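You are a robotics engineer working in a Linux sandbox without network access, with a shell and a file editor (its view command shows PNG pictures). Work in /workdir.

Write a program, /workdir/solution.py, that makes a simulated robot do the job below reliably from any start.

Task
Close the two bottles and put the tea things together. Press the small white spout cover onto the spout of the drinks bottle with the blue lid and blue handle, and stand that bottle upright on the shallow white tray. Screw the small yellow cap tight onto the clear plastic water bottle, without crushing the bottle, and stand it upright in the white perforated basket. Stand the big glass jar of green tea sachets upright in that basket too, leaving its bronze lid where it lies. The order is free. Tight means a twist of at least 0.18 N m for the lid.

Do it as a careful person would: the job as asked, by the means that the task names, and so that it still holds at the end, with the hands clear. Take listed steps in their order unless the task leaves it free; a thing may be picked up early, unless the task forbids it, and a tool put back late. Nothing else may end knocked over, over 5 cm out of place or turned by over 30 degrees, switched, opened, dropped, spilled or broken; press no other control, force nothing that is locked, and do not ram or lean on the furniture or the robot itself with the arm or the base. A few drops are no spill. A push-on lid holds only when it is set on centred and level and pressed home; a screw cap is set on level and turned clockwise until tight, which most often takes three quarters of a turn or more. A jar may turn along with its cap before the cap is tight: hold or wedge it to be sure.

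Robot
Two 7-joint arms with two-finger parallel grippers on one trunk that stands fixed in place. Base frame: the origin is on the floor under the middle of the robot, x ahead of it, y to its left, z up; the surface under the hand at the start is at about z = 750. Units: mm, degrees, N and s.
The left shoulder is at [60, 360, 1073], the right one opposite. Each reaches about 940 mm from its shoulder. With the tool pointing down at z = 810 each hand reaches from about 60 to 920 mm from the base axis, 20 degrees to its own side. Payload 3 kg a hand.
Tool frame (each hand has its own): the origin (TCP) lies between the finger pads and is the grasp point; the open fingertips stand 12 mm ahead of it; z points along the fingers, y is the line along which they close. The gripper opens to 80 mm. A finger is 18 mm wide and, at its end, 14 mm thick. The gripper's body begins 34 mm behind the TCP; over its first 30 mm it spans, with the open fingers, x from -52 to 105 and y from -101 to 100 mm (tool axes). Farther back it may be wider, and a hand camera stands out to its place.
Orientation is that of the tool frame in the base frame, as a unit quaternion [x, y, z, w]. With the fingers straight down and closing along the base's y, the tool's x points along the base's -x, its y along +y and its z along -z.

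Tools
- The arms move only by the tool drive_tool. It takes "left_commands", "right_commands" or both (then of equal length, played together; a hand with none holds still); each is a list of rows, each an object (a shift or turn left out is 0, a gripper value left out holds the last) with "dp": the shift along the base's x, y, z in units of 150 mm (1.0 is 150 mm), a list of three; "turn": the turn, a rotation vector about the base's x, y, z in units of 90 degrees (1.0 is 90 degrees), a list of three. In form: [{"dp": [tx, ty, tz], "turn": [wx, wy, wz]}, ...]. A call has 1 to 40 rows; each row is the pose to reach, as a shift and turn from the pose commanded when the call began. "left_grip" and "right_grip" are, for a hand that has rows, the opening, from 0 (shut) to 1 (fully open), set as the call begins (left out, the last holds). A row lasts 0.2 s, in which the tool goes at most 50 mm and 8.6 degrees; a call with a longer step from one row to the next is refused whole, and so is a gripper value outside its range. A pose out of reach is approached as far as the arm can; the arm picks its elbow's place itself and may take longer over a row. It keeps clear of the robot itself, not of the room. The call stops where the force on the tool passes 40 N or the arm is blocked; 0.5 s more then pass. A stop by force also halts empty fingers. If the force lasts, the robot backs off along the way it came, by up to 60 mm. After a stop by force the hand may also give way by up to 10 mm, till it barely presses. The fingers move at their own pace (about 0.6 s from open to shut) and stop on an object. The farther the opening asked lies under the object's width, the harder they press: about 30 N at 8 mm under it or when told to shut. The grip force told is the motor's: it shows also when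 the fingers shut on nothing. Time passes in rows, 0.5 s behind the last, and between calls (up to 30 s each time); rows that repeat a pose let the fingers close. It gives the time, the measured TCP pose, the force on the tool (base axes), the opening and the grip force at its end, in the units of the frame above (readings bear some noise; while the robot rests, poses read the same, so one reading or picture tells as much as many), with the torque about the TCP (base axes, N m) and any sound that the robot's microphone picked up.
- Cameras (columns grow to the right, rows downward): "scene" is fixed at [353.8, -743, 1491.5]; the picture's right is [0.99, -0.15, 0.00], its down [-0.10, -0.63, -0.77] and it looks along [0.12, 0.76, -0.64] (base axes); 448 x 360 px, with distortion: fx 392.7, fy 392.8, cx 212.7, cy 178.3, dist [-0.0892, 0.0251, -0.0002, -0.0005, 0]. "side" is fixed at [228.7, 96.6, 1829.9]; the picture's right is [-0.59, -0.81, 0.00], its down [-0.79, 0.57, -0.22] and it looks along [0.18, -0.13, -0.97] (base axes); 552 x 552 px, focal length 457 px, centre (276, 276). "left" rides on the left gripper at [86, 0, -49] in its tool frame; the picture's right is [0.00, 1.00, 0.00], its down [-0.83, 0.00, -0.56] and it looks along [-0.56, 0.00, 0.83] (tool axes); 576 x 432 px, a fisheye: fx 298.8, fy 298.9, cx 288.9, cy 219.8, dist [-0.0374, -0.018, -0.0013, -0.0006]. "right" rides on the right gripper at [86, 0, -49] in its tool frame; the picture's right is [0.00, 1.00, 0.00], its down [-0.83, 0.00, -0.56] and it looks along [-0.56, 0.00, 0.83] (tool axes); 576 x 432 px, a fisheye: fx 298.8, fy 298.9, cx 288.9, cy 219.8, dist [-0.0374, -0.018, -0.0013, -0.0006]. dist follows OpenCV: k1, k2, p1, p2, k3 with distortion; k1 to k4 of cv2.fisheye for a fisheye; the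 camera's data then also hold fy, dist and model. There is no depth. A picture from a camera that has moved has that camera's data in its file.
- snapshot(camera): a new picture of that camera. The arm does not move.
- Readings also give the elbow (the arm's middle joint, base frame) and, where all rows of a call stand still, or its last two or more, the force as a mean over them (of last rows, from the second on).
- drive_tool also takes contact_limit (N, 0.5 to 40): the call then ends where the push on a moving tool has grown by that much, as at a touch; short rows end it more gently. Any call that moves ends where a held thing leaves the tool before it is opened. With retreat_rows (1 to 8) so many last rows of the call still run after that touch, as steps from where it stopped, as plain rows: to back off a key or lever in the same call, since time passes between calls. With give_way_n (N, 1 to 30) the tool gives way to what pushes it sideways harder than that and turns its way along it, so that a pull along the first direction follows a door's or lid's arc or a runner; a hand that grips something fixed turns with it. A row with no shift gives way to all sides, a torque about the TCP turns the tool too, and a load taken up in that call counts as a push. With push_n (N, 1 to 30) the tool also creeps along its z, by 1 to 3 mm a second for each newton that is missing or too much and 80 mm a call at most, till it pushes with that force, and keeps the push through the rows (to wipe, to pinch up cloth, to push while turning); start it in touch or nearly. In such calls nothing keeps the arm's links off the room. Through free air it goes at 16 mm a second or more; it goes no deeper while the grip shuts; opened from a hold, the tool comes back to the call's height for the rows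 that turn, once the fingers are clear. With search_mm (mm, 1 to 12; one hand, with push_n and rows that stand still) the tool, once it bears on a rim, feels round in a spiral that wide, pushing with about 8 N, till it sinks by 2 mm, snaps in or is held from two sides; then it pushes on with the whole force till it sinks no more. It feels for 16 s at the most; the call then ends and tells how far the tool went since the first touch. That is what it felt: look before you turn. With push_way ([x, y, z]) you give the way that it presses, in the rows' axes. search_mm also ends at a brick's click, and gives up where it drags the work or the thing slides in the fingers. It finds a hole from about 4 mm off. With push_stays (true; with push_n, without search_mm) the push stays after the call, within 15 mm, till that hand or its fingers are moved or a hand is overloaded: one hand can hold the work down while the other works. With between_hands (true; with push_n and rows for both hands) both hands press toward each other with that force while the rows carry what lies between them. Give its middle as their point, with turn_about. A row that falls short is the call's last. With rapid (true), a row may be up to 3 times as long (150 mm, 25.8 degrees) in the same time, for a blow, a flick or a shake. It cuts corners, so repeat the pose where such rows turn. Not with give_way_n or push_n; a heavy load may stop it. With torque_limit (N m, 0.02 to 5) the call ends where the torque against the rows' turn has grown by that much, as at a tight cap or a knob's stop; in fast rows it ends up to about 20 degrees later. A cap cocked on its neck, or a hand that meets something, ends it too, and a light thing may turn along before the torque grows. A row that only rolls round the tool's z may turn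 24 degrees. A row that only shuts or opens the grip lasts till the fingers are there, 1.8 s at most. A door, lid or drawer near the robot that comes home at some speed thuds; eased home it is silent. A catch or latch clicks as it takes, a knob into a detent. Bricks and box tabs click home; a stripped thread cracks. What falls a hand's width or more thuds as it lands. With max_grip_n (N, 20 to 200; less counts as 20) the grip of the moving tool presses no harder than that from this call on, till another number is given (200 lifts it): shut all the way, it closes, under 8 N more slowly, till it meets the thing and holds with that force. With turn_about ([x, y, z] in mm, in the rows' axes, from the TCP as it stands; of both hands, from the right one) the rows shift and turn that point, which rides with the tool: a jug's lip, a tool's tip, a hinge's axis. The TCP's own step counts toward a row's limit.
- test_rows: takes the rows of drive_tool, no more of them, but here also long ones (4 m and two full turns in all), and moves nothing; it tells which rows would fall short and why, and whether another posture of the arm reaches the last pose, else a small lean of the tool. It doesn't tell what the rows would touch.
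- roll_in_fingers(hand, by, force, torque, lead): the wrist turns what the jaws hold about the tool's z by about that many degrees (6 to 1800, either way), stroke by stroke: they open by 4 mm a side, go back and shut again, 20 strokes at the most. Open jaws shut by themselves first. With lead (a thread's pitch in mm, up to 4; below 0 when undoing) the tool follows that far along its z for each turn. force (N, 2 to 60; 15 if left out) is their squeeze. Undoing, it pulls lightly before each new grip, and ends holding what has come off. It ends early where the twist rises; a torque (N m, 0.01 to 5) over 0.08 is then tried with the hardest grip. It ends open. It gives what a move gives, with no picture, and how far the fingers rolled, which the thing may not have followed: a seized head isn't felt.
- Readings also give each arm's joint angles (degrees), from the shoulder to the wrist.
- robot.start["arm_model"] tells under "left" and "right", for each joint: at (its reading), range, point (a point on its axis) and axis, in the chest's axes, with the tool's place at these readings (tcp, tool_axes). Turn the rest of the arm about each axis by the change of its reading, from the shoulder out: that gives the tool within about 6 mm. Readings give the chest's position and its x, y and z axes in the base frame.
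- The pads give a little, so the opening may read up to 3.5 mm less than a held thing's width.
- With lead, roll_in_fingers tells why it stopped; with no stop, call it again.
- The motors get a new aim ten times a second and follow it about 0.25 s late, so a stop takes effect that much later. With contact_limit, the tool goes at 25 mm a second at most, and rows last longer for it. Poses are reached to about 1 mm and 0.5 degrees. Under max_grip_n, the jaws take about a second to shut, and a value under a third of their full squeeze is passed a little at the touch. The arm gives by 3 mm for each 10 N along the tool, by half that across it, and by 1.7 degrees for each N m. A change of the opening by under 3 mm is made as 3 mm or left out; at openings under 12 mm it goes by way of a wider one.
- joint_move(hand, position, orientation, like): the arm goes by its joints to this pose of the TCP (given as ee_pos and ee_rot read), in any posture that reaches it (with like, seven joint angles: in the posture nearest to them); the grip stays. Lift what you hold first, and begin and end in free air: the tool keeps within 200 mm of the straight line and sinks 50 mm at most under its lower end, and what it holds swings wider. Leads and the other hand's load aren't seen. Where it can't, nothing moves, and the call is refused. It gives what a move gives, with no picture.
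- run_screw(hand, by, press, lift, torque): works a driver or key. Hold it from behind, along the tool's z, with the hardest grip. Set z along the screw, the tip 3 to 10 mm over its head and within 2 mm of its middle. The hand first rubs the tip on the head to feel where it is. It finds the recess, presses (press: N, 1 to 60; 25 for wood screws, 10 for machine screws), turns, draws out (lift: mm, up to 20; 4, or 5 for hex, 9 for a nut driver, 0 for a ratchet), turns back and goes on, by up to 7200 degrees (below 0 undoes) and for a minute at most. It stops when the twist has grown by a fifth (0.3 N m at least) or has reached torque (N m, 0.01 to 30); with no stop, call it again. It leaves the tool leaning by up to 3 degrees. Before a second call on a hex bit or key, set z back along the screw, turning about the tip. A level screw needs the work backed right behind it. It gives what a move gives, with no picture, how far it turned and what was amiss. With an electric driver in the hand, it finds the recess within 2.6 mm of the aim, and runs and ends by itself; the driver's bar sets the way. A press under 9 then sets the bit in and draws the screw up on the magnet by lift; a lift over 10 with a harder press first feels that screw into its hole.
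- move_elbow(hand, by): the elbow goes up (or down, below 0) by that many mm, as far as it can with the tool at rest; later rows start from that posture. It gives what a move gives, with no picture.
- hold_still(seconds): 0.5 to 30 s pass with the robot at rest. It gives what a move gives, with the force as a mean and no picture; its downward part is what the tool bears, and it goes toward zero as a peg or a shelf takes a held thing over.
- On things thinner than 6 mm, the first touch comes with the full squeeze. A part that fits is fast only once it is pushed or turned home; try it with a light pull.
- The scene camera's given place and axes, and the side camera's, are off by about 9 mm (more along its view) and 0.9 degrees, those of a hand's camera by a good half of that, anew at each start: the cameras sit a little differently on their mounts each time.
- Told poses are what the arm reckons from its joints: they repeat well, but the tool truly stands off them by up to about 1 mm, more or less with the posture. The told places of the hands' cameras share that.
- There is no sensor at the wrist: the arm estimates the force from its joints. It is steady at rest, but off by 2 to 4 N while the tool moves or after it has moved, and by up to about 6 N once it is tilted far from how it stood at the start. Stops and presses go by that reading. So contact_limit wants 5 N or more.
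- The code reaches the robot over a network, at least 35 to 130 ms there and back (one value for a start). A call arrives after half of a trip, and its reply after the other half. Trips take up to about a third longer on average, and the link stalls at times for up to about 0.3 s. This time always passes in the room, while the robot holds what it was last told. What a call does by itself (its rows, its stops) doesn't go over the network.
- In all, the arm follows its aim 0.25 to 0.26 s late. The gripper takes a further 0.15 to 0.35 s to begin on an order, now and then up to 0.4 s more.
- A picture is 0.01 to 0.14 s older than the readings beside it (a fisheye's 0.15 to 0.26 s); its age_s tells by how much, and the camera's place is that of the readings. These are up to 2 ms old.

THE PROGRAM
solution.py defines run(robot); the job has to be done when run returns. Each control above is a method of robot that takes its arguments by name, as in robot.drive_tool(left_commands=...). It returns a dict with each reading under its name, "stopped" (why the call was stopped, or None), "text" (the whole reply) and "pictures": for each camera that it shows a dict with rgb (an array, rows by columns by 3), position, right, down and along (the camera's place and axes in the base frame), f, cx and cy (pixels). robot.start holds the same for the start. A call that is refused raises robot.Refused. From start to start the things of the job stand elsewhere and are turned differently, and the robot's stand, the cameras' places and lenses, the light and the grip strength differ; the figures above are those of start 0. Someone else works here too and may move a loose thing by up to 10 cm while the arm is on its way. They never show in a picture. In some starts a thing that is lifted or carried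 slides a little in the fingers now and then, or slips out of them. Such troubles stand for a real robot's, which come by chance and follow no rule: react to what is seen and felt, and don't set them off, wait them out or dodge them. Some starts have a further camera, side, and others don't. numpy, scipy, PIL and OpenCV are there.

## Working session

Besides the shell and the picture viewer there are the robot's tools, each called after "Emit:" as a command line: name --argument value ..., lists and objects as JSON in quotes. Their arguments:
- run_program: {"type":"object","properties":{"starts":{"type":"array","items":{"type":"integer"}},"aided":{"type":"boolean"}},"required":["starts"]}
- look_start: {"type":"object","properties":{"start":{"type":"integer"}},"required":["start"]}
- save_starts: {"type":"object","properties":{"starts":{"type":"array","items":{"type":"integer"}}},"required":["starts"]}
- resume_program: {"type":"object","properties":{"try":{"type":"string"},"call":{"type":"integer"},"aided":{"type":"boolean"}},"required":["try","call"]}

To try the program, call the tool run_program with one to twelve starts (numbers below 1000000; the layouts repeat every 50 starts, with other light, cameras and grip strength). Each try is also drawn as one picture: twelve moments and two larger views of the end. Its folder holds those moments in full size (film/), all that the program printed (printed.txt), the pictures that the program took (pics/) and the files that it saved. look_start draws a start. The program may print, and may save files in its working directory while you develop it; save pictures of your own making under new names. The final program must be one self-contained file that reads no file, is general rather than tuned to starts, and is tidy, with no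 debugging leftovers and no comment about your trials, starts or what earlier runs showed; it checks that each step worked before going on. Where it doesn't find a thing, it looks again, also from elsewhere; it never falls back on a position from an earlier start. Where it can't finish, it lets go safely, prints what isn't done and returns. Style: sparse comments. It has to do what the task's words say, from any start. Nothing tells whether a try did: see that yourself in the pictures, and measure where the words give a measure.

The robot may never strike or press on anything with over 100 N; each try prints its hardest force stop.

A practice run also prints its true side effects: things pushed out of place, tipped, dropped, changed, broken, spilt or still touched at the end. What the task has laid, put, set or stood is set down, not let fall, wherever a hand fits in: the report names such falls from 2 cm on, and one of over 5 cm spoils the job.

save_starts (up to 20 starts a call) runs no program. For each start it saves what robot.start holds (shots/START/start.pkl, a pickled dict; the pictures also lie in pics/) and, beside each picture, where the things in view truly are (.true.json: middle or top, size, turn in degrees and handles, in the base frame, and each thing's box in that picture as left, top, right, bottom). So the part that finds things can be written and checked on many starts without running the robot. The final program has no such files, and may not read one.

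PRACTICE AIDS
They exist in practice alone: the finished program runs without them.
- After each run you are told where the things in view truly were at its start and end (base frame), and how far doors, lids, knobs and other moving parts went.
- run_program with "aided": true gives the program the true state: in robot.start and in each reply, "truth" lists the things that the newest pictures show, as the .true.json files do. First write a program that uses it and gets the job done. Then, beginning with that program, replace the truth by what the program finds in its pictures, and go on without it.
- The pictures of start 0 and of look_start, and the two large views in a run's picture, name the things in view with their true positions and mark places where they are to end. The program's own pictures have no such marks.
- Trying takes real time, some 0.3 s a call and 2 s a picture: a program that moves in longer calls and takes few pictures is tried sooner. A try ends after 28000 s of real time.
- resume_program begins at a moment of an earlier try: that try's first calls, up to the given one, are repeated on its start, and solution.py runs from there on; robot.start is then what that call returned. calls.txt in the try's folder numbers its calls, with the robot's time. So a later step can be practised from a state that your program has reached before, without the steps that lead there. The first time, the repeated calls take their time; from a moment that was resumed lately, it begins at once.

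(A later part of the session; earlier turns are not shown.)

```bash
cd /workdir && cat src/40_job.py
```

```text
# How things are taken: (height of the TCP, opening beforehand, width held, greatest lean).
GRIPS = {
    "water": (207, 58, 28, 70),
    "capped": (213, 60, 31, 40),
    "jar": (187, 30, 4.6, 30),
    "blue": (186, 40, 11, 30),
    "covered": (196, 46, 23, 20),
    "cap": (14, 54, 31, 40),
    "cover": (25, 46, 23, 40),
}
CLOSED = {"water": "capped", "blue": "covered"}
HEADINGS = np.arange(-210, 91, 15)
HOLD_Z, HOLD_LEAN, HOLD_WIDTH = TABLE + 132, 80.0, 61.0
CAP_SEAT, COVER_TOP, WATCH_Z = 206.5, LID_Z + 31, TABLE + 330
TIGHT = 0.3


def spread(spots, apart, most):
    """The first few spots that lie apart from one another."""
    kept = []
    for spot in spots:
        if all(np.linalg.norm(spot - other) > apart for other in kept):
            kept.append(spot)
            if len(kept) == most:
                break
    return kept


def look_height(pose):
    """How far over a grasp the hand stops to look; leaning forward lowers its camera."""
    return HOVER + np.clip(pose[..., 4], 0, 30)


class Job:
    def __init__(self, robot):
        self.world = World()
        self.things = self.world.things
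        self.rig = Rig(robot, self.world)
        self.eyes = Eyes(self.rig)
        self.done, self.missing = set(), []
        self.load = {}
        Rec.job = self  #D

    def grip_of(self, name):
        return GRIPS[CLOSED[name] if name in CLOSED and self.things[name].closed else name]

    def ways(self, hand, name):
        """Ways to take a thing: (heading, lean, side of the jar's rim)."""
        lean = self.grip_of(name)[3]
        return mesh(HEADINGS * SIDE[hand], np.arange(-lean, lean + 1, 10), (-1, 1) if name == "jar" else (0,))

    def grasp_pose(self, thing, way):
        az, lean, side = np.moveaxis(way, -1, 0)
        xy = thing.xy + thing.grip + JAR_RIM * side[..., None] * heading(az + 90)
        tips = heading(np.abs(lean)) @ (12, 9)
        return make_pose(xy, thing.foot + np.maximum(self.grip_of(thing.name)[0], tips + 2), az, lean)

    def rate_ways(self, hand, thing, ways, **context):
        poses = self.grasp_pose(thing, ways)
        cost = self.rig.rate(hand, poses, self.grip_of(thing.name)[1], look_height(poses), **context)
        return cost + np.abs(ways[:, 1]) / 25 + np.abs(ways[:, 0] + 30 * SIDE[hand]) / 200

    def straight_way(self, hand, thing, **context):
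        """The least cost of taking a thing straight from above, and the way."""
        ways = mesh(HEADINGS * SIDE[hand], [0], [0])
        cost = self.rate_ways(hand, thing, ways, target=thing.name, **context)
        return cost.min(), ways[cost.argmin()]

    def landing(self, name, goal, turn):
        thing = self.things[name]
        return Thing(name, goal.xy, thing.yaw + turn, goal.foot, turned(thing.grip, turn), thing.closed)

    def plan_transfer(self, name, goals):
        """The best hand, way to take, way to set down and goal; None if there is none."""
        rig, thing, solids = self.rig, self.things[name], self.world.solids([name])
        best = (np.inf, None)
        for hand in HANDS:
            ways = self.ways(hand, name)
            pick = self.rate_ways(hand, thing, ways, target=name)
            if not np.isfinite(pick).any():
                continue
            turn = ways[:, 0] - ways[:, :1]
            same = (ways[:, None, 1:] == ways[:, 1:]).all(-1) & (np.abs(turn) < 140)
            for goal in goals:
                place = self.rate_ways(hand, goal, ways, solids=solids)
                pairs = np.where(same, pick[:, None] + place + np.abs(turn) / 150, np.inf)
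                for _ in range(5):
                    i, j = np.unravel_index(pairs.argmin(), pairs.shape)
                    if pairs[i, j] >= best[0]:
                        break
                    start = self.grasp_pose(thing, ways[i])
                    end = self.grasp_pose(self.landing(name, goal, turn[i, j]), ways[j])
                    effort = rig.carry_route(hand, name, start, end, rig.postures(hand, start[None])[0][0], 0.95)[1]
                    if pairs[i, j] + effort / 300 < best[0]:
                        best = (pairs[i, j] + effort / 300, (hand, ways[i], ways[j], goal))
                    if np.isfinite(effort):
                        break
                    near = [(np.abs(ways - ways[k]) <= (30, 10, 0)).all(1) for k in (i, j)]
                    pairs[np.ix_(*near)] = np.inf
        return best[1]

    def holds(self, hand, name):
        return abs(self.rig.gap(hand) - self.grip_of(name)[2]) < 3.6

    def let_go(self, hand, name):
        self.rig.grip(hand, self.grip_of(name)[1])
        self.load.pop(hand, None)
        self.rig.move(hand, self.rig.pose(hand) + UP * HOVER)

    def take(self, hand, name, way):
        rig, known = self.rig, self.things[name]
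        grasp = self.grasp_pose(known, way)
        rig.tried.append((hand, grasp))
        rig.travel(hand, grasp + UP * look_height(grasp), self.grip_of(name)[1], onward=[grasp], target=name)
        for _ in range(2 if name in PARTS.values() and way[1] <= 10 else 1):
            thing = self.eyes.look(hand, name)
            if np.linalg.norm(thing.xy - known.xy) > 20:
                raise Setback(f"the {name} has moved")
            grasp = self.grasp_pose(thing, way)
            if np.linalg.norm((rig.pose(hand) - grasp - UP * 34)[:3]) > 1.0:
                rig.move(hand, grasp + UP * 34, self.grip_of(name)[1], within=1.0)
        if not rig.feel(hand, grasp):
            rig.grip(hand, 0, max_grip_n=200)
            if self.holds(hand, name):
                self.load[hand] = name
                return grasp
        self.let_go(hand, name)
        raise Setback(f"the {name} wasn't gripped")

    def set_down(self, hand, name, end):
        rig = self.rig
        if rig.pose(hand)[2] > end[2] + 26:
            rig.glide(hand, [end + UP * 22], 12)
        for limit in (5, 9):
            touched = rig.feel(hand, end - UP * 6, limit, 3)
            note('set down', name, touched, rig.pose(hand) - end, rig.gap(hand))  #D
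            if rig.pose(hand)[2] < end[2] + 6:
                break
        held = self.holds(hand, name)
        self.let_go(hand, name)
        if not held:
            raise Setback(f"the {name} slipped out of the fingers")

    def carry(self, hand, name, route):
        """Carry the held thing along the route, keeping track of where it is."""
        rig, thing, start = self.rig, self.things[name], self.rig.pose(hand)
        stopped = rig.glide(hand, route)
        now = rig.pose(hand)
        turn = now[3] - start[3]
        there = Thing(name, now[:2] + turned(thing.xy - start[:2], turn), foot=thing.foot + now[2] - start[2])
        self.things[name] = self.landing(name, there, turn)
        if stopped or not self.holds(hand, name):
            st(rig, hand, 'LOST'); Rec.tag = 'lost'; rig.robot.snapshot(camera=hand); tr(name)  #D
            raise Setback(f"the {name} didn't arrive: {stopped}")

    def transfer(self, name, plan, box=None):
        """Carry out the plan; if that fails, the thing goes back to where it was."""
        rig, (hand, way, last, goal) = self.rig, plan
        note('transfer', name, hand, way, last, self.things[name].xy, goal.xy)  #D
        grasp = self.take(hand, name, way)
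        end = self.grasp_pose(self.landing(name, goal, last[0] - way[0]), last)
        route = rig.carry_route(hand, name, grasp, end)[0]
        if route is None:
            self.let_go(hand, name)
            raise Setback(f"there is no way to carry the {name}")
        self.done.discard(name)
        try:
            self.carry(hand, name, route)
            if box:
                self.eyes.confirm(hand, box)
        except Setback:
            if self.holds(hand, name):
                now, end = rig.pose(hand), grasp
                back = route[np.linalg.norm(route - now, axis=1).argmin()::-1]
                self.carry(hand, name, back + UP * np.maximum(now[2] - back[:, 2:3], 0))
            raise
        finally:
            self.things[name].foot = self.world.floor(self.things[name].xy)
            if self.holds(hand, name):
                self.set_down(hand, name, np.r_[rig.pose(hand)[:2], end[2], rig.pose(hand)[3:]])
            else:
                self.let_go(hand, name)
        rig.park(hand)

    def plan_relay(self, name, goals):
        """A transfer to a spot from which one of the goals can be reached."""
        thing = self.things[name]
        spots, spare = self.world.free_spots(ROUND[name][0][0] + 10, [name], 30)
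        detour = np.linalg.norm(spots - thing.xy, axis=1) + np.linalg.norm(spots - goals[0].xy, axis=1)
        cost = np.linalg.norm(spots - (560, 0), axis=1) + detour - 2 * np.minimum(spare, 60)
        for spot in spread(spots[np.argsort(cost)], 60, 10):
            plan = self.plan_transfer(name, [Thing(name, spot)])
            if plan:
                self.things[name] = self.landing(name, plan[3], plan[2][0] - plan[1][0])
                onward = self.plan_transfer(name, goals)
                self.things[name] = thing
                if onward:
                    return plan
        return None

    def move_thing(self, name, goals, box=None):
        """Carry it to one of the goals, by way of a spot in between where no hand reaches both."""
        for _ in range(2 if goals else 0):
            plan = self.plan_transfer(name, goals)
            if plan:
                return self.transfer(name, plan, box)
            plan = self.plan_relay(name, goals)
            if plan is None:
                break
            self.transfer(name, plan)
        raise Setback(f"the {name} can't be carried there now")

    def inside(self, name, box):
        return (name in self.things and box in self.things
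                and self.things[box].contains(self.things[name].xy, ROUND[name][0][0]))

    def slots(self, name, box):
        holder = self.things[box]
        foot = TABLE + BOXES[box][3]
        if box == "tray":
            return [Thing(name, holder.xy, foot=foot)]
        mate, offset = {"jar": ("water", 45), "water": ("jar", 69)}[name]
        sides = [-np.sign(holder.local(self.things[mate].xy)[0])] if self.inside(mate, box) else (-1, 1)
        return [Thing(name, holder.xy + s * offset * heading(holder.yaw), foot=foot) for s in sides]

    def put_in(self, name, box):
        self.move_thing(name, self.slots(name, box), box)
        self.done.add(name)

    def hold_pose(self, xy, az, back=0.0, rise=0.0):
        return make_pose(xy - (3 + back) * heading(az), HOLD_Z + rise, az, HOLD_LEAN)

    def stations(self, spots, bias):
        """Ways to work on the water bottle at these spots, best first: (spot, holder, its heading, the other's)."""
        rig, solids, cap = self.rig, self.world.solids(["water"]), self.things.get("cap")
        options = []
        if cap:
            bias = bias + 4 * np.clip(1 - (np.linalg.norm(spots - cap.xy, axis=1) - 140) / 50, 0, 2)

        def fetching(hand, *extra):
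            return self.straight_way(hand, cap, solids=self.world.solids(["cap", "water"], extra))[0] if cap else 0

        unhindered = {hand: fetching(hand) for hand in HANDS}
        for holder in HANDS:
            if unhindered[OTHER[holder]] < np.inf:
                grid = mesh(np.arange(len(spots)), -SIDE[holder] * np.arange(20, 121, 20))
                k, az = grid[:, 0].astype(int), grid[:, 1]
                cost = sum(rig.rate(holder, self.hold_pose(spots[k], az, back, rise), 80, 20, solids=solids)
                           for back, rise in ((0, 0), (20, 0), (65, 65))) * 0.7
                cost += bias[k] + np.abs(np.abs(az) - 85) / 60 + unhindered[OTHER[holder]] / 2
                options += [(c, i, holder, a) for c, i, a in zip(cost, k, az) if np.isfinite(c)]
        for _, i, holder, az in sorted(options)[:120]:
            hand = OTHER[holder]
            posture = rig.postures(holder, self.hold_pose(spots[i], az)[None])[0][0]
            turns = np.arange(-180, 61, 30) * SIDE[hand]
            cost = rig.rate(hand, make_pose(spots[i], TABLE + 218, turns), 50, 80, solids=solids, other=posture)
            sweep = np.convolve(cost, np.ones(5), "valid") + np.abs(turns[2:-2] + 60 * SIDE[hand]) / 100
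            sweep += rig.rate(hand, make_pose(spots[i], WATCH_Z, turns[2:-2] - 45), 50, 5, solids=solids, other=posture)
            allowed = np.inf if len(spots) == 1 else max(2.5, unhindered[hand] + 0.5)
            if sweep.min() < np.inf and fetching(hand, Thing("water", spots[i])) < allowed:
                yield spots[i], holder, az, turns[2:-2][sweep.argmin()] - 45

    def station(self):
        """Bring the water bottle to where one hand can hold it while the other screws."""
        for _ in range(3):
            here = self.things["water"].xy
            for station in self.stations(here[None], np.zeros(1)):
                return station
            spots, spare = self.world.free_spots(33, ["water"], 25)
            bias = np.linalg.norm(spots - here, axis=1) / 150 + np.clip(1 - spare / 60, 0, 1)
            spots = spread((station[0] for station in self.stations(spots, bias)), 45, 4)
            if not spots:
                break
            self.move_thing("water", [Thing("water", spot) for spot in spots])
        raise Setback("there is no room to work on the water bottle")

    def roomy_spots(self, name, near, hands):
        """Spots where one of the hands can take the cap or cover straight from above, the nearest first."""
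        spots, spare = self.world.free_spots(45, [name])
        cost = np.linalg.norm(spots - near, axis=1) - 3 * np.minimum(spare, 60)
        for spot in spread(spots[np.argsort(cost)], 50, 20):
            if any(self.straight_way(hand, Thing(name, spot))[0] < 2 for hand in hands):
                yield Thing(name, spot)

    def lay_ready(self, name, hands, without=()):
        """Shift the cap or cover, if need be, to where one of the hands can take it straight from above."""
        part, solids = self.things[name], self.world.solids([name, *without])
        if all(self.straight_way(hand, part, solids=solids)[0] == np.inf for hand in hands):
            self.move_thing(name, list(islice(self.roomy_spots(name, part.xy, hands), 4)))

    def fetch(self, hand, name):
        """Pick up the cap or the cover."""
        cost, way = self.straight_way(hand, self.things[name])
        if cost == np.inf:
            raise Setback(f"the {name} can't be reached now")
        grasp = self.take(hand, name, way)
        self.rig.move(hand, grasp + UP * HOVER)
        del self.things[name]

    def put_back(self, hand, name):
        """Set the held cap or cover down on the table."""
        thing = next(self.roomy_spots(name, self.rig.pose(hand)[:2], [hand]), None)
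        if thing is None:
            raise Setback(f"there is no room to put the {name} down")
        end = self.grasp_pose(thing, self.straight_way(hand, thing)[1])
        self.rig.travel(hand, end + UP * HOVER, onward=[end])
        self.things[name] = thing
        self.set_down(hand, name, end)

    def seat(self, hand, name, onto, az, top, seat):
        """Lower the held cap or cover over the neck or spout, whose top and seat are given."""
        rig, depth = self.rig, GRIPS[name][0]
        for _ in range(3):
            for rise in (50, 14):
                thing = self.things[onto]
                rig.move(hand, make_pose(thing.xy + thing.grip, thing.foot + top + depth + rise, az), within=1.0)
                thing = self.eyes.look(hand, onto)
                slide = self.eyes.slide(name, depth)
            pose = make_pose(thing.xy + thing.grip - slide[:2], thing.foot + depth - slide[2], az)
            rig.move(hand, pose + UP * (top + 5), within=0.5)
            rig.feel(hand, pose + UP * (seat - 4), 5, 2)
            note('seat', name, rig.pose(hand)[2] - pose[2] - seat, slide)  #D
            if rig.pose(hand)[2] - pose[2] > (top + seat) / 2:
                rig.stay(hand, 5, push_n=6, search_mm=4)
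                note('searched', rig.pose(hand) - pose - UP * seat)  #D
            if not self.holds(hand, name):
                raise Setback(f"the {name} slipped out of the fingers")
            if rig.pose(hand)[2] - pose[2] < seat + 3:
                return
            rig.move(hand, rig.pose(hand) + UP * 15)
        raise Setback(f"the {name} doesn't go on")

    @contextmanager
    def steadying(self, holder, az):
        """One hand holds the water bottle lightly round its shoulder, watched by the other."""
        rig, hand = self.rig, OTHER[holder]
        before = self.eyes.look(hand, "water").xy
        onward = [self.hold_pose(before, az, back) for back in (20, 0)]
        rig.travel(holder, self.hold_pose(before, az, 65, 65), 80, onward=onward, target="water")
        xy = self.eyes.look(hand, "water").xy
        try:
            rig.move(holder, self.hold_pose(xy, az, 20), step=15)
            rig.feel(holder, self.hold_pose(xy, az))
            width = rig.grip(holder, 0, max_grip_n=20)
            st(rig, holder, 'hold')  #D
            if abs(width - HOLD_WIDTH) > 8:
                raise Setback("the water bottle wasn't gripped")
            yield
        finally:
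            rig.grip(holder, 80, max_grip_n=200)
            rig.move(holder, [self.hold_pose(xy, az, 20), self.hold_pose(xy, az, 65, 65)], step=15)

    def tighten(self, hand):
        """Screw the seated cap down, then turn on until the holding hand feels that it is tight."""
        rig, holder = self.rig, OTHER[hand]
        rig.stay(hand, 5, push_n=5)
        del self.load[hand]
        self.things["water"].closed = True
        try:
            reply = rig.call("roll_in_fingers", hand=hand, by=900, force=15, torque=TIGHT, lead=3)
            note('rolled', reply.get('fingers rolled'), reply['stopped'], rig.heard); tr('cap', 'water')  #D
            rig.grip(hand, 0, max_grip_n=200)
            rest = rig.twist(holder)
            for _ in range(8):
                rig.drive(hand, [rig.pose(hand) - [0, 0, 0, 3, 0]] * 5)
                note('twist', rest - rig.twist(holder), rig.twist(hand), rig.pose(hand), rig.gap(hand))  #D
                if rest - rig.twist(holder) > TIGHT:
                    return
            raise Setback("the cap didn't get tight")
        finally:
            self.let_go(hand, "cap")

    def screw_cap(self):
        rig = self.rig
        if self.things["water"].closed:
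            self.things.pop("cap", None)
        else:
            self.lay_ready("cap", HANDS, ["water"])
        _, holder, hold_az, az = self.station()
        hand, bottle = OTHER[holder], self.things["water"]
        note('station', self.things['water'].xy, holder, hold_az, az)  #D
        if not bottle.closed:
            self.fetch(hand, "cap")
        rig.tried += [(holder, self.hold_pose(bottle.xy, hold_az)), (hand, make_pose(bottle.xy, WATCH_Z, az))]
        rig.travel(hand, make_pose(bottle.xy, WATCH_Z, az))
        with self.steadying(holder, hold_az):
            if hand in self.load:
                self.seat(hand, "cap", "water", az, MOUTH_Z, CAP_SEAT)
            else:
                self.take(hand, "water", np.array([az, 0, 0]))
            self.tighten(hand)
        if self.eyes.look(hand, "water").closed:
            self.done.add("cap")
        tr('cap', 'water')  #D

    def press_home(self, hand):
        """Press on the cover with the shut fingertips, harder and harder, until it snaps."""
        rig, bottle = self.rig, self.things["blue"]
        touch = make_pose(bottle.xy + bottle.grip, bottle.foot + COVER_TOP + 12, rig.pose(hand)[3])
        rig.grip(hand, 0)
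        rig.move(hand, touch + UP * 14, within=1.0)
        rig.feel(hand, touch - UP * 6, 6, 2)
        st(rig, hand, f'touch {touch}'); tr('cover')  #D
        for force in (15, 22, 30):
            if "snap" not in rig.heard:
                rig.stay(hand, 8, push_n=force)
                st(rig, hand, f'push{force} {rig.heard}'); tr('cover')  #D
        for step in (1, 3):
            if "snap" not in rig.heard:
                rig.feel(hand, rig.pose(hand) - UP * 16, 39, step)
                st(rig, hand, f'hard{step} {rig.heard}'); tr('cover')  #D
        rig.move(hand, touch + UP * 45)
        rig.grip(hand, 46)

    def press_cover(self):
        rig, bottle = self.rig, self.things["blue"]
        ways = {hand: self.straight_way(hand, bottle) for hand in HANDS}
        hands = [hand for hand in HANDS if ways[hand][0] < np.inf]
        if not hands:
            raise Setback("no hand reaches the spout")
        if bottle.closed:
            hand = min(hands, key=lambda h: ways[h][0])
        else:
            self.lay_ready("cover", hands)
            hand = min(hands, key=lambda h: ways[h][0] + self.straight_way(h, self.things["cover"])[0])
            note('cover', hand, ways[hand])  #D
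            self.fetch(hand, "cover")
            rig.heard = ""
        grasp = self.grasp_pose(bottle, ways[hand][1])
        rig.tried.append((hand, grasp))
        rig.travel(hand, grasp + UP * 80, onward=[grasp + UP * 10], target="blue")
        if hand in self.load:
            self.seat(hand, "cover", "blue", grasp[3], SPOUT_Z, LID_Z)
            self.let_go(hand, "cover")
        if self.eyes.look(hand, "blue").closed and "snap" not in rig.heard:
            self.press_home(hand)
        if not self.eyes.look(hand, "blue").closed or "snap" not in rig.heard:
            raise Setback("the cover didn't snap on")
        self.done.add("cover")

    def steps(self):
        """Each part of the job: (what it is, whether it is done, whether it may begin, how it is done)."""
        def known(*names):
            return all(name in self.things for name in names)

        def closing(text, part, bottle, ready, act):
            ready = ready and known(bottle) and (self.things[bottle].closed or known(part))
            return text, part in self.done, ready, act

        def standing(text, name, box, ready):
            stands = name in self.done and name not in self.missing and self.inside(name, box)
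            return text, stands, ready and known(name, box), lambda: self.put_in(name, box)

        return [
            closing("screw the cap tight onto the water bottle", "cap", "water", True, self.screw_cap),
            standing("stand the jar in the basket", "jar", "basket", True),
            standing("stand the water bottle in the basket", "water", "basket", "cap" in self.done),
            standing("stand the drinks bottle on the tray", "blue", "tray", True),
            closing("press the cover onto the spout", "cover", "blue", self.inside("blue", "tray"), self.press_cover),
        ]

    def clear_hands(self):
        """Put down a loose part that a hand still holds, and withdraw both hands."""
        for hand in sorted(HANDS, key=lambda h: -self.rig.pose(h)[2]):
            if hand in self.load:
                name = self.load[hand]
                if name in PARTS.values() and self.holds(hand, name):
                    self.put_back(hand, name)
                self.load.pop(hand, None)
            self.rig.park(hand)

    def survey(self):
        names = [*BOXES, "jar", *PARTS]
        names += [part for name, part in PARTS.items() if not (name in self.things and self.things[name].closed)]
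        self.missing = self.eyes.survey(names)

    def run(self):
        tries = Counter()
        while tries["clear the hands"] < 4:
            text = "clear the hands"
            try:
                if self.things:
                    self.clear_hands()
                self.survey()
                todo = [(tries[text] // 2, k, text, act) for k, (text, done, ready, act) in enumerate(self.steps())
                        if ready and not done and tries[text] < 5]
                if not todo:
                    break
                _, _, text, act = min(todo)
                note('STEP', text)  #D
                act()
            except Setback as why:
                note('SETBACK', why, _tb.format_exc().splitlines()[-4].strip())  #D
                print(f"setback ({text}): {why}")
            tries[text] += 1
        for text, done, _, _ in self.steps():
            if not done:
                print("not done:", text)


def run(robot):
    robot = Rec(robot)  #D
    Job(robot).run()
```

```bash
cd /workdir && cat src/25_view.py src/27_outline.py src/28_calib.py
```

```text
# Colour measures on log colours taken relative to the table's wood.
LIGHT = np.float32([1, 1, 1]) / 3
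COOL = np.float32([-1, 0, 1])
GREEN = np.float32([-0.5, 1, -0.5])


def ramp(value, low, high):
    return np.clip((value - low) / (high - low), 0, 1)


def picture_axes(picture):
    return Rotation.from_matrix(np.array([picture[k] for k in ("right", "down", "along")]).T).as_matrix()


class Camera:
    """What is learnt of a hand's camera: how it sits on its mount, and how it renders the wood."""

    def __init__(self, picture, tcp):
        self.offset = (np.array(picture["position"]) - tcp) @ picture_axes(picture)
        self.mount = np.zeros(6)
        self.wood = np.zeros(3, np.float32)


class View:
    """One picture of a hand's fisheye camera."""

    def __init__(self, picture, camera, pose, gap):
        self.camera, self.pose, self.gap = camera, pose, gap
        self.told_axes = picture_axes(picture)
        self.focal = np.array([picture["f"], picture.get("fy", picture["f"])])
        self.centre = np.array([picture["cx"], picture["cy"]])
        self.bend = np.r_[picture["dist"][::-1], 1]
        self.image = np.log(cv2.GaussianBlur(np.float32(picture["rgb"]), (0, 0), 0.6) + 8)
        self.clear = cv2.circle(np.zeros(self.image.shape[:2], np.float32), self.centre.astype(int).tolist(), 284, 1, -1)
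        hand = [mesh((-10, 10), s * (gap / 2 + np.array([-1, 14])), (-14, 9)) for s in (-1, 1)]
        hand += [mesh((-10, 10), s * (gap / 2 + np.array([10, 30])), (-12, -34)) for s in (-1, 1)]
        hand += [mesh((-30, 20), (y, y + 30), (-34, -45)) for y in range(-105, 100, 30)]
        self.hide(pose[:3] + part @ tool_axes(pose).T for part in hand)
        self.clear = cv2.erode(self.clear, np.ones((5, 5)), borderValue=0)

    def frame(self):
        mount = self.camera.mount
        return (self.pose[:3] + self.told_axes @ (self.camera.offset + mount[:3]),
                self.told_axes @ Rotation.from_rotvec(mount[3:], degrees=True).as_matrix())

    def rays(self, points):
        place, axes = self.frame()
        return (points - place) @ axes

    def project(self, points):
        q = self.rays(points)
        r = np.hypot(q[..., 0], q[..., 1]) + 1e-9
        angle = np.minimum(np.arctan2(r, q[..., 2]), 1.5)
        return q[..., :2] * (angle * np.polyval(self.bend, angle ** 2) / r)[..., None] * self.focal + self.centre

    def hide(self, hulls):
        """Leave out of the picture whatever lies in front of or behind these convex bodies."""
        for hull in hulls:
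            cv2.fillConvexPoly(self.clear, cv2.convexHull(np.int32(self.project(hull))), 0)

    def sample(self, pixels):
        """The colours at a table of pixels, and whether each is in sight."""
        pixels = np.float32(pixels)
        colours = cv2.remap(self.image, pixels, None, cv2.INTER_LINEAR) - self.camera.wood
        return colours, cv2.remap(self.clear, pixels, None, cv2.INTER_NEAREST)


class Chart:
    """A level grid over the work area, onto which pictures are laid."""

    def __init__(self, step):
        self.step = step
        self.xy = np.stack(np.meshgrid(np.arange(130, 1100, step), np.arange(-640, 640, step), indexing="ij"), -1)

    def lay(self, view, z):
        """The view's colours at height z, and how well it sees each cell (0 to 1)."""
        points = at_height(self.xy, z)
        colours, seen = view.sample(view.project(points))
        ray = points - view.frame()[0]
        return colours, seen * np.clip(500 * -ray[..., 2] / (ray ** 2).sum(-1), 0, 1).astype(np.float32) ** 2

    def blend(self, views, z, measure):
        """The mean over the views of a measure of colour at height z."""
        total = weight = 0
        for view in views:
            colours, seen = self.lay(view, z)
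            total, weight = total + measure(colours) * seen, weight + seen
        return total / (weight + 0.3)


# How an edge shows: (colour measure that is higher inside it, whether it may as well be lower).
YELLOWER, BLUER = (-4 * COOL, False), (4 * COOL, False)
WARMER, COOLER = (-8 * COOL, False), (8 * COOL, False)
WHITER = (6 * COOL + 4 * LIGHT, False)
DARKER, DRAWN = (-3 * LIGHT, False), (10 * LIGHT, True)


def own_axes(pose):
    """A thing's pose is given like a hand's, but its z points up."""
    return tool_axes(pose) * [-1, 1, -1]


def hoop(radius, z, angles=np.arange(0, 360, 8.0), flare=0.0):
    """Points of a level circle, the way along it and the way out of it."""
    return at_height(radius * heading(angles), z), at_height(heading(angles + 90), 0), at_height(heading(angles), flare)


def drum(eye, radius, low, high, ends=(True, True)):
    """The outline of an upright cylinder as the eye sees it."""
    toward = bearing(eye)
    half = np.degrees(np.arccos(min(1, radius / np.hypot(*eye[:2]))))
    angles = np.arange(0, 360, 8.0)
    facing = np.abs(wrap(angles - toward)) < half
    parts = [hoop(radius, z, angles[facing != (flare * (eye[2] - z) > 0)], flare)
             for z, flare, wanted in zip((low, high), (-1, 1), ends) if wanted]
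    if half > 0:
        angles, z = mesh((toward - half, toward + half), np.arange(low + 1, high, 0.14 * radius)).T
        points, _, out = hoop(radius, z, angles)
        parts.append((points, 0 * points + (0, 0, 1), out))
    return tuple(np.concatenate(column) for column in zip(*parts))


def lowered(shape, depth):
    """The same shape about a point so far up its axis."""
    shift = np.array([0, 0, depth])
    return lambda eye: [((points - shift, along, out), measure) for (points, along, out), measure in shape(eye + shift)]


def border(length, width, z, corner=25):
    """The straight sides of a level rectangle."""
    parts = []
    for angle, reach, side in zip((0, 90, 180, 270), (length, width) * 2, (width, length) * 2):
        points, along, out = hoop(reach / 2, z, np.full(int(side / 10), float(angle)))
        parts.append((points + along * np.linspace(-1, 1, len(points))[:, None] * (side / 2 - corner), along, out))
    return tuple(np.concatenate(column) for column in zip(*parts))


def support(views, shape, poses, blur=0.0, in_hand=False):
    """How well the pictures show the shape's edges at each pose: 0 for not at all, up to 1."""
    middle = poses[len(poses) // 2]
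    axes, total, count = own_axes(middle), 0, 0
    for view in views:
        eye = view.frame()[0]
        for (points, along, out), (measure, either) in shape((eye - middle[:3]) @ axes):
            here = middle[:3] + points @ axes.T
            pixels = view.project(here)
            seen = view.sample(pixels[None])[1][0] + in_hand > 0
            if not seen.any():
                continue
            along, out = (view.project(here + v @ axes.T)[seen] - pixels[seen] for v in (along, out))
            along = unit(along)
            across = turned(along, 90)
            across *= np.sign((across * out).sum(1))[:, None]
            reach = np.maximum(1.2, 0.7 * blur * view.focal[0] / np.linalg.norm(here[seen] - eye, axis=1))[:, None]
            pixels = view.project(poses[:, None, :3] + points[seen] @ own_axes(poses).transpose(0, 2, 1))
            step, stray = ((view.sample(pixels - reach * v)[0] - view.sample(pixels + reach * v)[0]) @ measure
                           for v in (across, along))
            total = total + (((abs(step) if either else step) - abs(stray)) / (abs(step) + abs(stray) + 1)).sum(1)
            count += seen.sum()
    return total / (count + 8) + np.zeros(len(poses))


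def align(views, shape, pose, span, in_hand=False):
    """The pose within the span that the pictures support best, and its support."""
    pose, span = np.array(pose, float), np.array(span, float)
    n = {0: 1, 1: 8, 2: 8, 3: 4}.get(np.count_nonzero(span), 3)
    while True:
        shifts = mesh(*(np.linspace(-s, s, 2 * n + 1) if s else (0,) for s in span))
        poses = pose + np.c_[turned(shifts[:, :2], pose[3]), shifts[:, 2:]]
        blur = span[:3].max() / n
        scores = support(views, shape, poses, blur, in_hand)
        pose = poses[scores.argmax()]
        if blur < 0.2:
            return pose, scores.max()
        span *= min(0.5, 2 / n)
        n = min(n, 4)


# The outline of an open finger's pad as its camera sees it: (out from the jaw, back from the TCP).
PAD = [(0, -8.1), (9.3, -8.1), (9.3, 6), (-0.5, 14.8), (-7, 14.8)]


def grain_matches(views, search, half=14):
    """Patches of the table top that two views share: (views, rays, weights)."""
    chart, grains, usable = Chart(1.5), [], []
    for view in views:
        colours, seen = chart.lay(view, TABLE)
        light = colours @ LIGHT
        grains.append(np.tanh((cv2.GaussianBlur(light, (0, 0), 0.8) - cv2.GaussianBlur(light, (0, 0), 4)) / 0.03))
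        usable.append(cv2.erode(seen, np.ones((2 * half + 1,) * 2)) > 0.2)
    wide, found = half + search, []
    for r, c in mesh(*(np.arange(wide, n - wide, 2 * half) for n in light.shape)).astype(int):
        for i, j in combinations([k for k, mask in enumerate(usable) if mask[r, c]], 2):
            fit = cv2.matchTemplate(grains[j][r - wide:r + wide + 1, c - wide:c + wide + 1],
                                    grains[i][r - half:r + half + 1, c - half:c + half + 1], cv2.TM_CCOEFF_NORMED)
            _, peak, _, (v, u) = cv2.minMaxLoc(fit)
            if peak < 0.7 or not (0 < u < 2 * search and 0 < v < 2 * search):
                continue
            q = fit[u - 1:u + 2, v - 1:v + 2].astype(float)
            skew = (q[0, 2] + q[2, 0] - q[0, 0] - q[2, 2]) / 4
            bend = np.array([[2 * peak - q[0, 1] - q[2, 1], skew], [skew, 2 * peak - q[1, 0] - q[1, 2]]])
            sharpness, ways = np.linalg.eigh(bend)
            if sharpness[0] > 1e-4:
                shift = np.linalg.solve(bend, [(q[2, 1] - q[0, 1]) / 2, (q[1, 2] - q[1, 0]) / 2])
                spots = chart.xy[r, c] + [[0, 0], chart.step * (shift + (u, v) - search)]
                rays = [views[k].rays(at_height(s, TABLE)) for s, k in zip(spots, (i, j))]
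                found.append(((i, j), rays, (ways * np.sqrt(sharpness / (1.02 - peak))).T))
    return [np.array(column) for column in zip(*found)]


def pad_matches(view, search):
    """For each dark finger pad: the view, where the pad is, and the ray along which it is seen."""
    for side in (-1, 1):
        corners = np.array([(-9, side * (view.gap / 2 + y), z) for y, z in PAD])
        ways = np.repeat(np.diff(corners, axis=0), 8, 0)
        points = np.repeat(corners[:-1], 8, 0) + ways * np.tile(np.linspace(0.15, 0.85, 8), len(PAD) - 1)[:, None]
        middle = corners.mean(0)
        edges = [((points - middle, unit(ways), unit(points - middle)), DARKER)]
        pose = view.pose + np.r_[own_axes(view.pose) @ middle, 0, 0]
        seen, score = align([view], lambda eye: edges, pose, (0, search, search, 0, 0), True)
        if score > 0.3:
            yield view, pose[:3], unit(view.rays(seen[:3]))


def calibrate(views):
    """Set the cameras' mounts so that the views agree on the table's grain and on where the fingers are."""
    cameras = list(dict.fromkeys(view.camera for view in views))
    doubt = np.tile([4, 4, 4, 0.4, 0.4, 0.4], len(cameras))

    def misfit(x, scale):
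        for camera, mount in zip(cameras, (x * doubt).reshape(-1, 6)):
            camera.mount = mount
        place, axes = (np.array(c)[pairs] for c in zip(*(view.frame() for view in views)))
        way = (axes @ rays[..., None])[..., 0]
        spots = place[..., :2] + way[..., :2] * (TABLE - place[..., 2:]) / way[..., 2:]
        error = (weights @ (spots[:, 0] - spots[:, 1])[..., None]).ravel() / scale
        askew = np.ravel([np.cross(unit(view.rays(point)), ray) for view, point, ray in pads]) * 1000 / scale
        return np.r_[np.sign(error) * np.sqrt(np.log1p(error ** 2)), askew, x]

    x = np.concatenate([camera.mount for camera in cameras]) / doubt
    for search, scales in ((14, (6, 3, 1.5)), (4, (1, 0.6))):
        pairs, rays, weights = grain_matches(views, search)
        pads = [match for camera in cameras
                for match in pad_matches(next(view for view in views if view.camera is camera), search)]
        for scale in scales:
            x = least_squares(misfit, x, args=(scale,), ftol=1e-5).x
        misfit(x, 1)
```

```bash
cd /workdir && cat src/30_eyes.py
```

```text
def near_arc(eye, half):
    return bearing(eye) + np.arange(-half, half + 1, 8.0)


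# The edges that each thing shows to an eye, in its own frame.
SHAPES = {
    "water": lambda eye: [(hoop(16.2, 199.3, near_arc(eye, 100), -1), YELLOWER),
                          (hoop(14.4, 201.8, near_arc(eye, 80)), BLUER), (hoop(12.2, 213.9), DRAWN)],
    "capped": lambda eye: [(drum(eye, 15.1, 198.3, 216.3), YELLOWER)],
    "jar": lambda eye: [(hoop(41.5, 177), DRAWN), (hoop(41, 201), DRAWN),
                        (drum(eye, 61.8, 10, 154, (False, True)), DRAWN)],
    "blue": lambda eye: [(drum(eye, 43.5, 132, 165.7), COOLER)],
    "spout": lambda eye: [(drum(eye, 5.9, 170, 192.3), WARMER), (hoop(3.2, 193.8), DARKER)],
    "covered": lambda eye: [(drum(eye, 11.6, LID_Z, LID_Z + 31), WARMER)],
    "cap": lambda eye: [(drum(eye, 15.2, 0.5, 12.8), YELLOWER)],
    "cover": lambda eye: [(drum(eye, 11.6, 0.7, 31.4), COOLER)],
    "basket": lambda eye: [(border(287, 199, 80), WHITER)],
    "tray": lambda eye: [(border(170, 110, 21), WHITER)],
}
# The least support by which a shape counts as seen: (in one near view, in several far ones).
LEAST = {"water": (0.18, 0.09), "capped": (0.25, 0.18), "jar": (0.15, 0.11), "blue": (0.18, 0.22),
         "spout": (0.18, 1), "covered": (0.18, 1), "cap": (0.25, 0.25), "cover": (0.17, 0.16),
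         "basket": (0.2, 0.3), "tray": (0.2, 0.22)}
SURE = 1.6
# Things on their sides: (their edges, the least support, where along the axis their colour shows).
LYING = {
    "water": (lambda eye: SHAPES["capped"](eye) + [(drum(eye, 31, 20, 140, (False, False)), DRAWN)], 0.22, 210),
    "blue": (lambda eye: SHAPES["blue"](eye) + [(drum(eye, 41, 10, 130, (False, False)), DRAWN)], 0.2, 150),
    "cap": (SHAPES["cap"], 0.25, 6.5),
    "cover": (SHAPES["cover"], 0.17, 15.5),
}
# The hollow that a cap or cover shows when it is upside down.
HOLLOW = {"cap": lambda eye: [(hoop(13.3, 13), DARKER)], "cover": lambda eye: [(hoop(7.2, 31), DARKER)]}
# The edges of a cap or cover that show between the fingers.
IN_HAND = {
    "cap": lambda eye: [(hoop(15.3, 1, near_arc(eye, 72), -1), YELLOWER),
                        (hoop(15, 13.4, near_arc(-eye, 56), 1), YELLOWER)],
    "cover": lambda eye: [(hoop(11.6, 1, near_arc(eye, 72), -1), DRAWN), (hoop(11.6, 31.7, near_arc(-eye, 56), 1), DRAWN),
                          (drum(eye, 11.6, 0, 12, (False, False)), DRAWN)],
}


def yellow(colours):
    return ramp(-colours @ COOL, 0.3, 0.6)


def yellow_line(colours):
    cool = colours @ COOL
    return np.clip((cv2.GaussianBlur(cool, (0, 0), 2.5) - cool) / 0.2, -0.6, 0.6)


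def grey(colours):
    return ramp(colours @ COOL, 0.05, 0.25)


def white(colours):
    return ramp(colours @ COOL, 0.1, 0.22) * ramp(colours @ LIGHT, -0.3, 0.1)


def blue(colours):
    return ramp(colours @ COOL, 0.33, 0.55)


def green(colours):
    return ramp(colours[..., 1] - np.maximum(colours[..., 0], colours[..., 2]), 0.05, 0.15)


def wooden(colours):
    cool, light, greenish = (colours @ measure for measure in (COOL, LIGHT, GREEN))
    return ramp(cool, 0.22, 0.14) * ramp(cool, -0.36, -0.26) * ramp(light, -0.9, -0.6) * ramp(greenish, -0.08, -0.05)


# Patches of colour that give a thing away: (height, colour, length, width, rounding, width of the surround).
PATCHES = {
    "basket": [(80, grey, 287, 199, 25, 20)],
    "tray": [(21, white, 170, 110, 15, 15)],
    "jar": [(80, green, 100, 100, 50, 50)],
    "blue": [(160, blue, 84, 84, 42, 25)],
    "water": [(200, yellow_line, 34, 34, 17, 5), (130, grey, 62, 62, 31, 20)],
    "cap": [(8, yellow, 30, 30, 15, 15)],
    "cover": [(22, grey, 22, 22, 11, 15)],
}
LYING_PATCHES = {
    "water": [(35, yellow, 26, 26, 13, 15)],
    "blue": [(55, blue, 64, 64, 32, 32)],
    "cap": [(15, yellow, 24, 24, 12, 15)],
    "cover": [(14, grey, 26, 26, 13, 15)],
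}


def candidates(chart, views, patches, allowed):
    """The places and headings where the patches of colour stand out, the best first."""
    yaws = np.arange(0, 180, 6) if patches[0][2] != patches[0][3] else np.zeros(1)
    scores = np.zeros((len(yaws), *allowed.shape), np.float32)
    for z, colour, length, width, rounding, surround in patches:
        picture = chart.blend(views, TABLE + z, colour)
        reach = int((np.hypot(length, width) / 2 + surround) / chart.step)
        cells = mesh(*[np.arange(-reach, reach + 1) * chart.step] * 2).reshape(2 * reach + 1, -1, 2)
        for score, yaw in zip(scores, yaws):
            out = Solids([0, 0, yaw, length / 2 - rounding, width / 2 - rounding, rounding, 0, 0]).plan_distance(cells)
            inner, outer = (out < 0) & (out > -surround), (out > 0) & (out < surround)
            score += cv2.filter2D(picture, -1, (inner / inner.sum() - outer / outer.sum())[..., 0])
    best = np.where(allowed, scores.max(0), -1)
    while True:
        cell = np.unravel_index(best.argmax(), best.shape)
        yield make_pose(chart.xy[cell], TABLE, yaws[scores[:, cell[0], cell[1]].argmax()])
        best[np.linalg.norm(chart.xy - chart.xy[cell], axis=-1) < 30] = -1


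def rising_edge(profile, places, reach=12):
    return places[reach:][np.convolve(profile, np.repeat([1, -1], reach), "valid").argmax()]


def handle_heading(views, pose):
    angles = np.arange(0, 360, 3.0)
    points = at_height(pose[:2] + np.array([52, 60, 68])[:, None, None] * heading(angles), pose[2] + 145)
    blues = sum(blue(colours) * seen for colours, seen in (view.sample(view.project(points)) for view in views))
    apart = np.abs(wrap(angles - angles[:, None]))
    return angles[((13 * (apart < 7) - 5 * (apart < 20)) @ blues.sum(0)).argmax()]


# Where the left hand looks from, in rounds: (x from the table's near edge, y, z, heading, lean).
TOURS = [
    [(320, 180, 1130, 0, 0), (380, 160, 1100, -60, 0), (320, 120, 1100, -150, -10)],
    [(320, 40, 1100, 50, 0), (190, 200, 1080, -90, 0)],
    [(200, 60, 1050, 0, -15), (450, 60, 1050, 0, 10), (300, 60, 1050, -120, 0), (200, 260, 1050, -30, -15)],
]


class Eyes:
    """Finds the table and the things on it with the hands' cameras."""

    def __init__(self, rig):
        self.rig, self.world, self.things = rig, rig.world, rig.world.things
        self.cameras = {h: Camera(rig.robot.start["pictures"][h], rig.pose(h)[:3]) for h in HANDS}
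        self.chart = Chart(2.5)
        self.table = self.view = None

    def snap(self, hand):
        picture = self.rig.robot.snapshot(camera=hand)["pictures"][hand]
        return View(picture, self.cameras[hand], self.rig.pose(hand), self.rig.gap(hand))

    def tour(self, stops):
        rig, views = self.rig, []
        for hand in HANDS:
            for x, y, z, az, lean in stops:
                with suppress(Setback):
                    xy = (65 + x + 0.7 * self.world.corner[0], y * SIDE[hand])
                    rig.travel(hand, make_pose(xy, z, az * SIDE[hand], lean), 80)
                    Rec.tag = 'survey'  #D
                    views.append(self.snap(hand))
            rig.park(hand)
        return views

    def find_table(self, views):
        """Learn the wood's colour and where the table's near left corner is."""
        x, y = np.moveaxis(self.chart.xy, -1, 0)
        near, left = (340, 445) if self.world.corner is None else self.world.corner
        region = (np.abs(x - near - 310) < 250) & (np.abs(y - left + 445) < 300)
        for camera in self.cameras.values():
            laid = [self.chart.lay(view, TABLE) for view in views if view.camera is camera]
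            camera.wood = camera.wood + np.median(np.concatenate([c[region & (seen > 0)] for c, seen in laid]), 0)
        wood = self.chart.blend(views, TABLE, wooden)
        near = rising_edge(wood[:160, np.abs(y[0]) < 350].mean(1), x[:, 0])
        left = rising_edge(wood[np.abs(x[:, 0] - near - 130) < 110].mean(0)[:-150:-1], y[0, ::-1])
        self.world.corner = np.array([near, left])
        clutter = Solids([row for row in self.world.clutter() if row[6] <= TABLE])
        self.table = (x > near + 8) & (y < left - 8) & (clutter.plan_distance(self.chart.xy).min(-1) > -10)
        self.table &= x < near + 780

    def fit(self, views, name, pose, span):
        """The thing as the views show it near the pose, and its support as a multiple of the least."""
        near = len(views) == 1

        def best(shape, around, reach):
            found, score = align(views, SHAPES[shape], around, (reach, reach, 0, 5 * (name in BOXES), 0))
            return found, score / LEAST[shape][0 if near else 1]

        pose = make_pose(pose[:2], TABLE if name in BOXES else self.world.floor(pose[:2]), pose[3])
        found, score = best(name, pose, span * {"jar": 2, "blue": 1.2}.get(name, 1))
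        known, grip = self.things.get(name), np.zeros(2)
        stayed = known and known.tilt != 90 and np.linalg.norm(found[:2] - known.xy) < 10
        closed, tilt = known and known.closed, known.tilt if stayed else 0
        if name == "water":
            capped, sure = best("capped", pose, span)
            note('   water/capped', score, sure)  #D
            closed = sure > score if near else closed
            if closed:
                found, score = capped, sure
        elif name == "blue" and near:
            (bare, sure), (covered, surer) = (best(shape, found, 11) for shape in ("spout", "covered"))
            note('   blue/spout/covered', score, sure, surer)  #D
            closed = surer > sure
            grip, score = (covered if closed else bare)[:2] - found[:2], min(score, max(sure, surer))
            askew = wrap(bearing(grip) - bearing(SPOUT) - found[3])
            found[3] += askew * (abs(askew) > 35)
        elif name == "blue" and stayed:
            found[3], grip = known.yaw, known.grip
        elif name == "blue":
            found[3] = handle_heading(views, found)
            grip = turned(SPOUT, found[3])
        elif name in HOLLOW and near:
            hollow = align(views, HOLLOW[name], found, (1.5, 1.5, 0, 0, 0))[1]
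            note('   hollow', float(hollow))  #D
            tilt = 180 * (hollow > 0.25)
        return Thing(name, found[:2], found[3], found[2], grip, closed, tilt), score

    def fit_lying(self, views, name, xy, span):
        """The same for a thing on its side whose colour shows near xy."""
        edges, least, patch = LYING[name]
        shape, known = lowered(edges, WAIST[name]), self.things.get(name)
        foot, shifts = self.world.floor(xy), mesh(*[np.linspace(-span, span, 7)] * 2)
        guesses = []
        for yaw in np.arange(0, 360, 10):
            poses = Thing(name, xy + shifts + (WAIST[name] - patch) * heading(yaw), yaw, foot, tilt=90).pose()
            scores = support(views, shape, poses, span / 3)
            guesses.append((scores.max(), poses[scores.argmax()]))
        guesses.sort(key=lambda guess: -guess[0])
        found, score = max((align(views, shape, pose, (5, 5, 0, 10, 0)) for _, pose in guesses[:3]), key=lambda f: f[1])
        if known and name in HOLLOW:
            found[3] = known.yaw + wrap(found[3] - known.yaw, 180)
        return Thing(name, found[:2], found[3], foot, closed=known and known.closed, tilt=90), score / least

    def refit(self, views, name, span):
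        """The thing near where it was last seen; a cap or cover may have rolled over."""
        known = self.things[name]
        options = [] if known.tilt == 90 and name in PARTS else [self.fit(views, name, known.pose(), span)]
        if known.tilt == 90 or (name in HOLLOW and options[0][1] < SURE):
            xy = known.xy + (LYING[name][2] - WAIST[name]) * heading(known.yaw)
            options.append(self.fit_lying(views, name, xy, span))
        return max(options, key=lambda option: option[1])

    def find(self, views, name):
        """Update the thing from where it was last seen or from anywhere on the table; False if it isn't seen."""
        options = []
        if name in self.things:
            thing, score = self.refit(views, name, 8)
            options.append((thing, 1.2 * score))
        for pose in islice(candidates(self.chart, views, PATCHES[name], self.table), 6):
            if all(score < SURE for _, score in options):
                options.append(self.fit(views, name, pose, 10))
        if name in LYING and all(score < SURE for _, score in options):
            options += [self.fit_lying(views, name, pose[:2], 15)
                        for pose in islice(candidates(self.chart, views, LYING_PATCHES[name], self.table), 3)]
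        thing, score = max(options, key=lambda option: option[1])
        chk(thing, score, np.array([o[1] for o in options]))  #D
        if score > 1:
            self.things[name] = thing
        return score > 1

    def find_litter(self, views):
        """Whatever else covers the wood is kept clear of as a low box."""
        for view in views:
            for thing in self.things.values():
                view.hide(thing.hulls())
        covered = self.chart.blend(views, TABLE + 10, lambda colours: 1 - wooden(colours)) > 0.5
        covered = cv2.morphologyEx(np.uint8(covered & self.table), cv2.MORPH_OPEN, np.ones((9, 9)))
        count, labels = cv2.connectedComponents(covered)
        boxes = (cv2.minAreaRect(np.float32(self.chart.xy[labels == k])) for k in range(1, count))
        self.world.litter = [(*middle, yaw, max(length / 2 - 15, 0), max(width / 2 - 15, 0), 17, 0, TABLE + 55)
                             for middle, (length, width), yaw in boxes]
        note('litter', np.array(self.world.litter).reshape(-1, 8)[:, :5].round().astype(int).tolist())  #D

    def learn_room(self):
        """Find the table and set up the cameras; returns the views taken for it."""
        views = []
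        for hand in HANDS:
            drawn_back = np.r_[440, self.rig.pose(hand)[1:]]
            self.rig.move(hand, [drawn_back, make_pose((400, 230 * SIDE[hand]), 1150, 0, -20)], 80)
            Rec.tag = 'first'  #D
            views.append(self.snap(hand))
        self.find_table(views)
        for hand in HANDS:
            self.rig.park(hand)
        views += self.tour(TOURS[0] + TOURS[1])
        calibrate(views)
        self.find_table(views)
        note('corner', self.world.corner, [c.mount for c in self.cameras.values()])  #D
        return views

    def survey(self, names):
        """Look the table over, from more and more places until all is found; returns what wasn't."""
        first = self.table is None
        views, missing = [], list(names)
        for stops in TOURS[1:] if first else TOURS:
            views += self.learn_room() if self.table is None else self.tour(stops)
            missing = [name for name in missing if not self.find(views, name)]
            if not missing:
                break
        if first:
            self.find_litter(views)
        return missing

    def look(self, hand, name):
        """Measure the thing from where the hand stands."""
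        Rec.tag = 'look_' + name  #D
        self.view = self.snap(hand)
        thing, score = self.refit([self.view], name, 12)
        chk(thing, score)  #D
        if score < 1:
            raise Setback(f"the {name} isn't where it was")
        self.things[name] = thing
        return thing

    def confirm(self, hand, box):
        """Make sure, looking past what stands on or hangs over it, that the box is still in its place."""
        Rec.tag = 'over_' + box  #D
        view, shape = self.snap(hand), SHAPES[box]
        view.hide(hull for name, thing in self.things.items() if name not in BOXES for hull in thing.hulls())
        pose, score = align([view], shape, self.things[box].pose(), (5, 5, 0, 2, 0))
        lines = (pose[:2] + np.arange(-110, 111, 2)[:, None] * heading(pose[3] + a) for a in (0, 90))
        elsewhere = max(support([view], shape, make_pose(line, *pose[2:])).max() for line in lines)
        note('  confirm', box, float(score), float(elsewhere), pose - self.things[box].pose())  #D
        if score < 0.25 or elsewhere > 1.1 * score:
            raise Setback(f"the {box} isn't where it was")

    def slide(self, name, depth):
        """How far the held cap or cover has slid from its place in the fingers, by the last look."""
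        pose = self.view.pose
        usual = pose + np.r_[1.4 * heading(pose[3]), -depth - 0.8, 0, 0]
        found, score = align([self.view], IN_HAND[name], usual, (8, 0, 8, 0, 0), True)
        shift = (found - usual)[:3]
        note('  slide', name, shift, float(score), 'true', true_thing(name) and np.r_[true_thing(name).xy, true_thing(name).foot + depth] - pose[:3], Rec.truth.get(NAMES[name], {}).get('tilt'))  #D
        return shift * (score > 0.17 and np.linalg.norm(shift) > 2.0)
```

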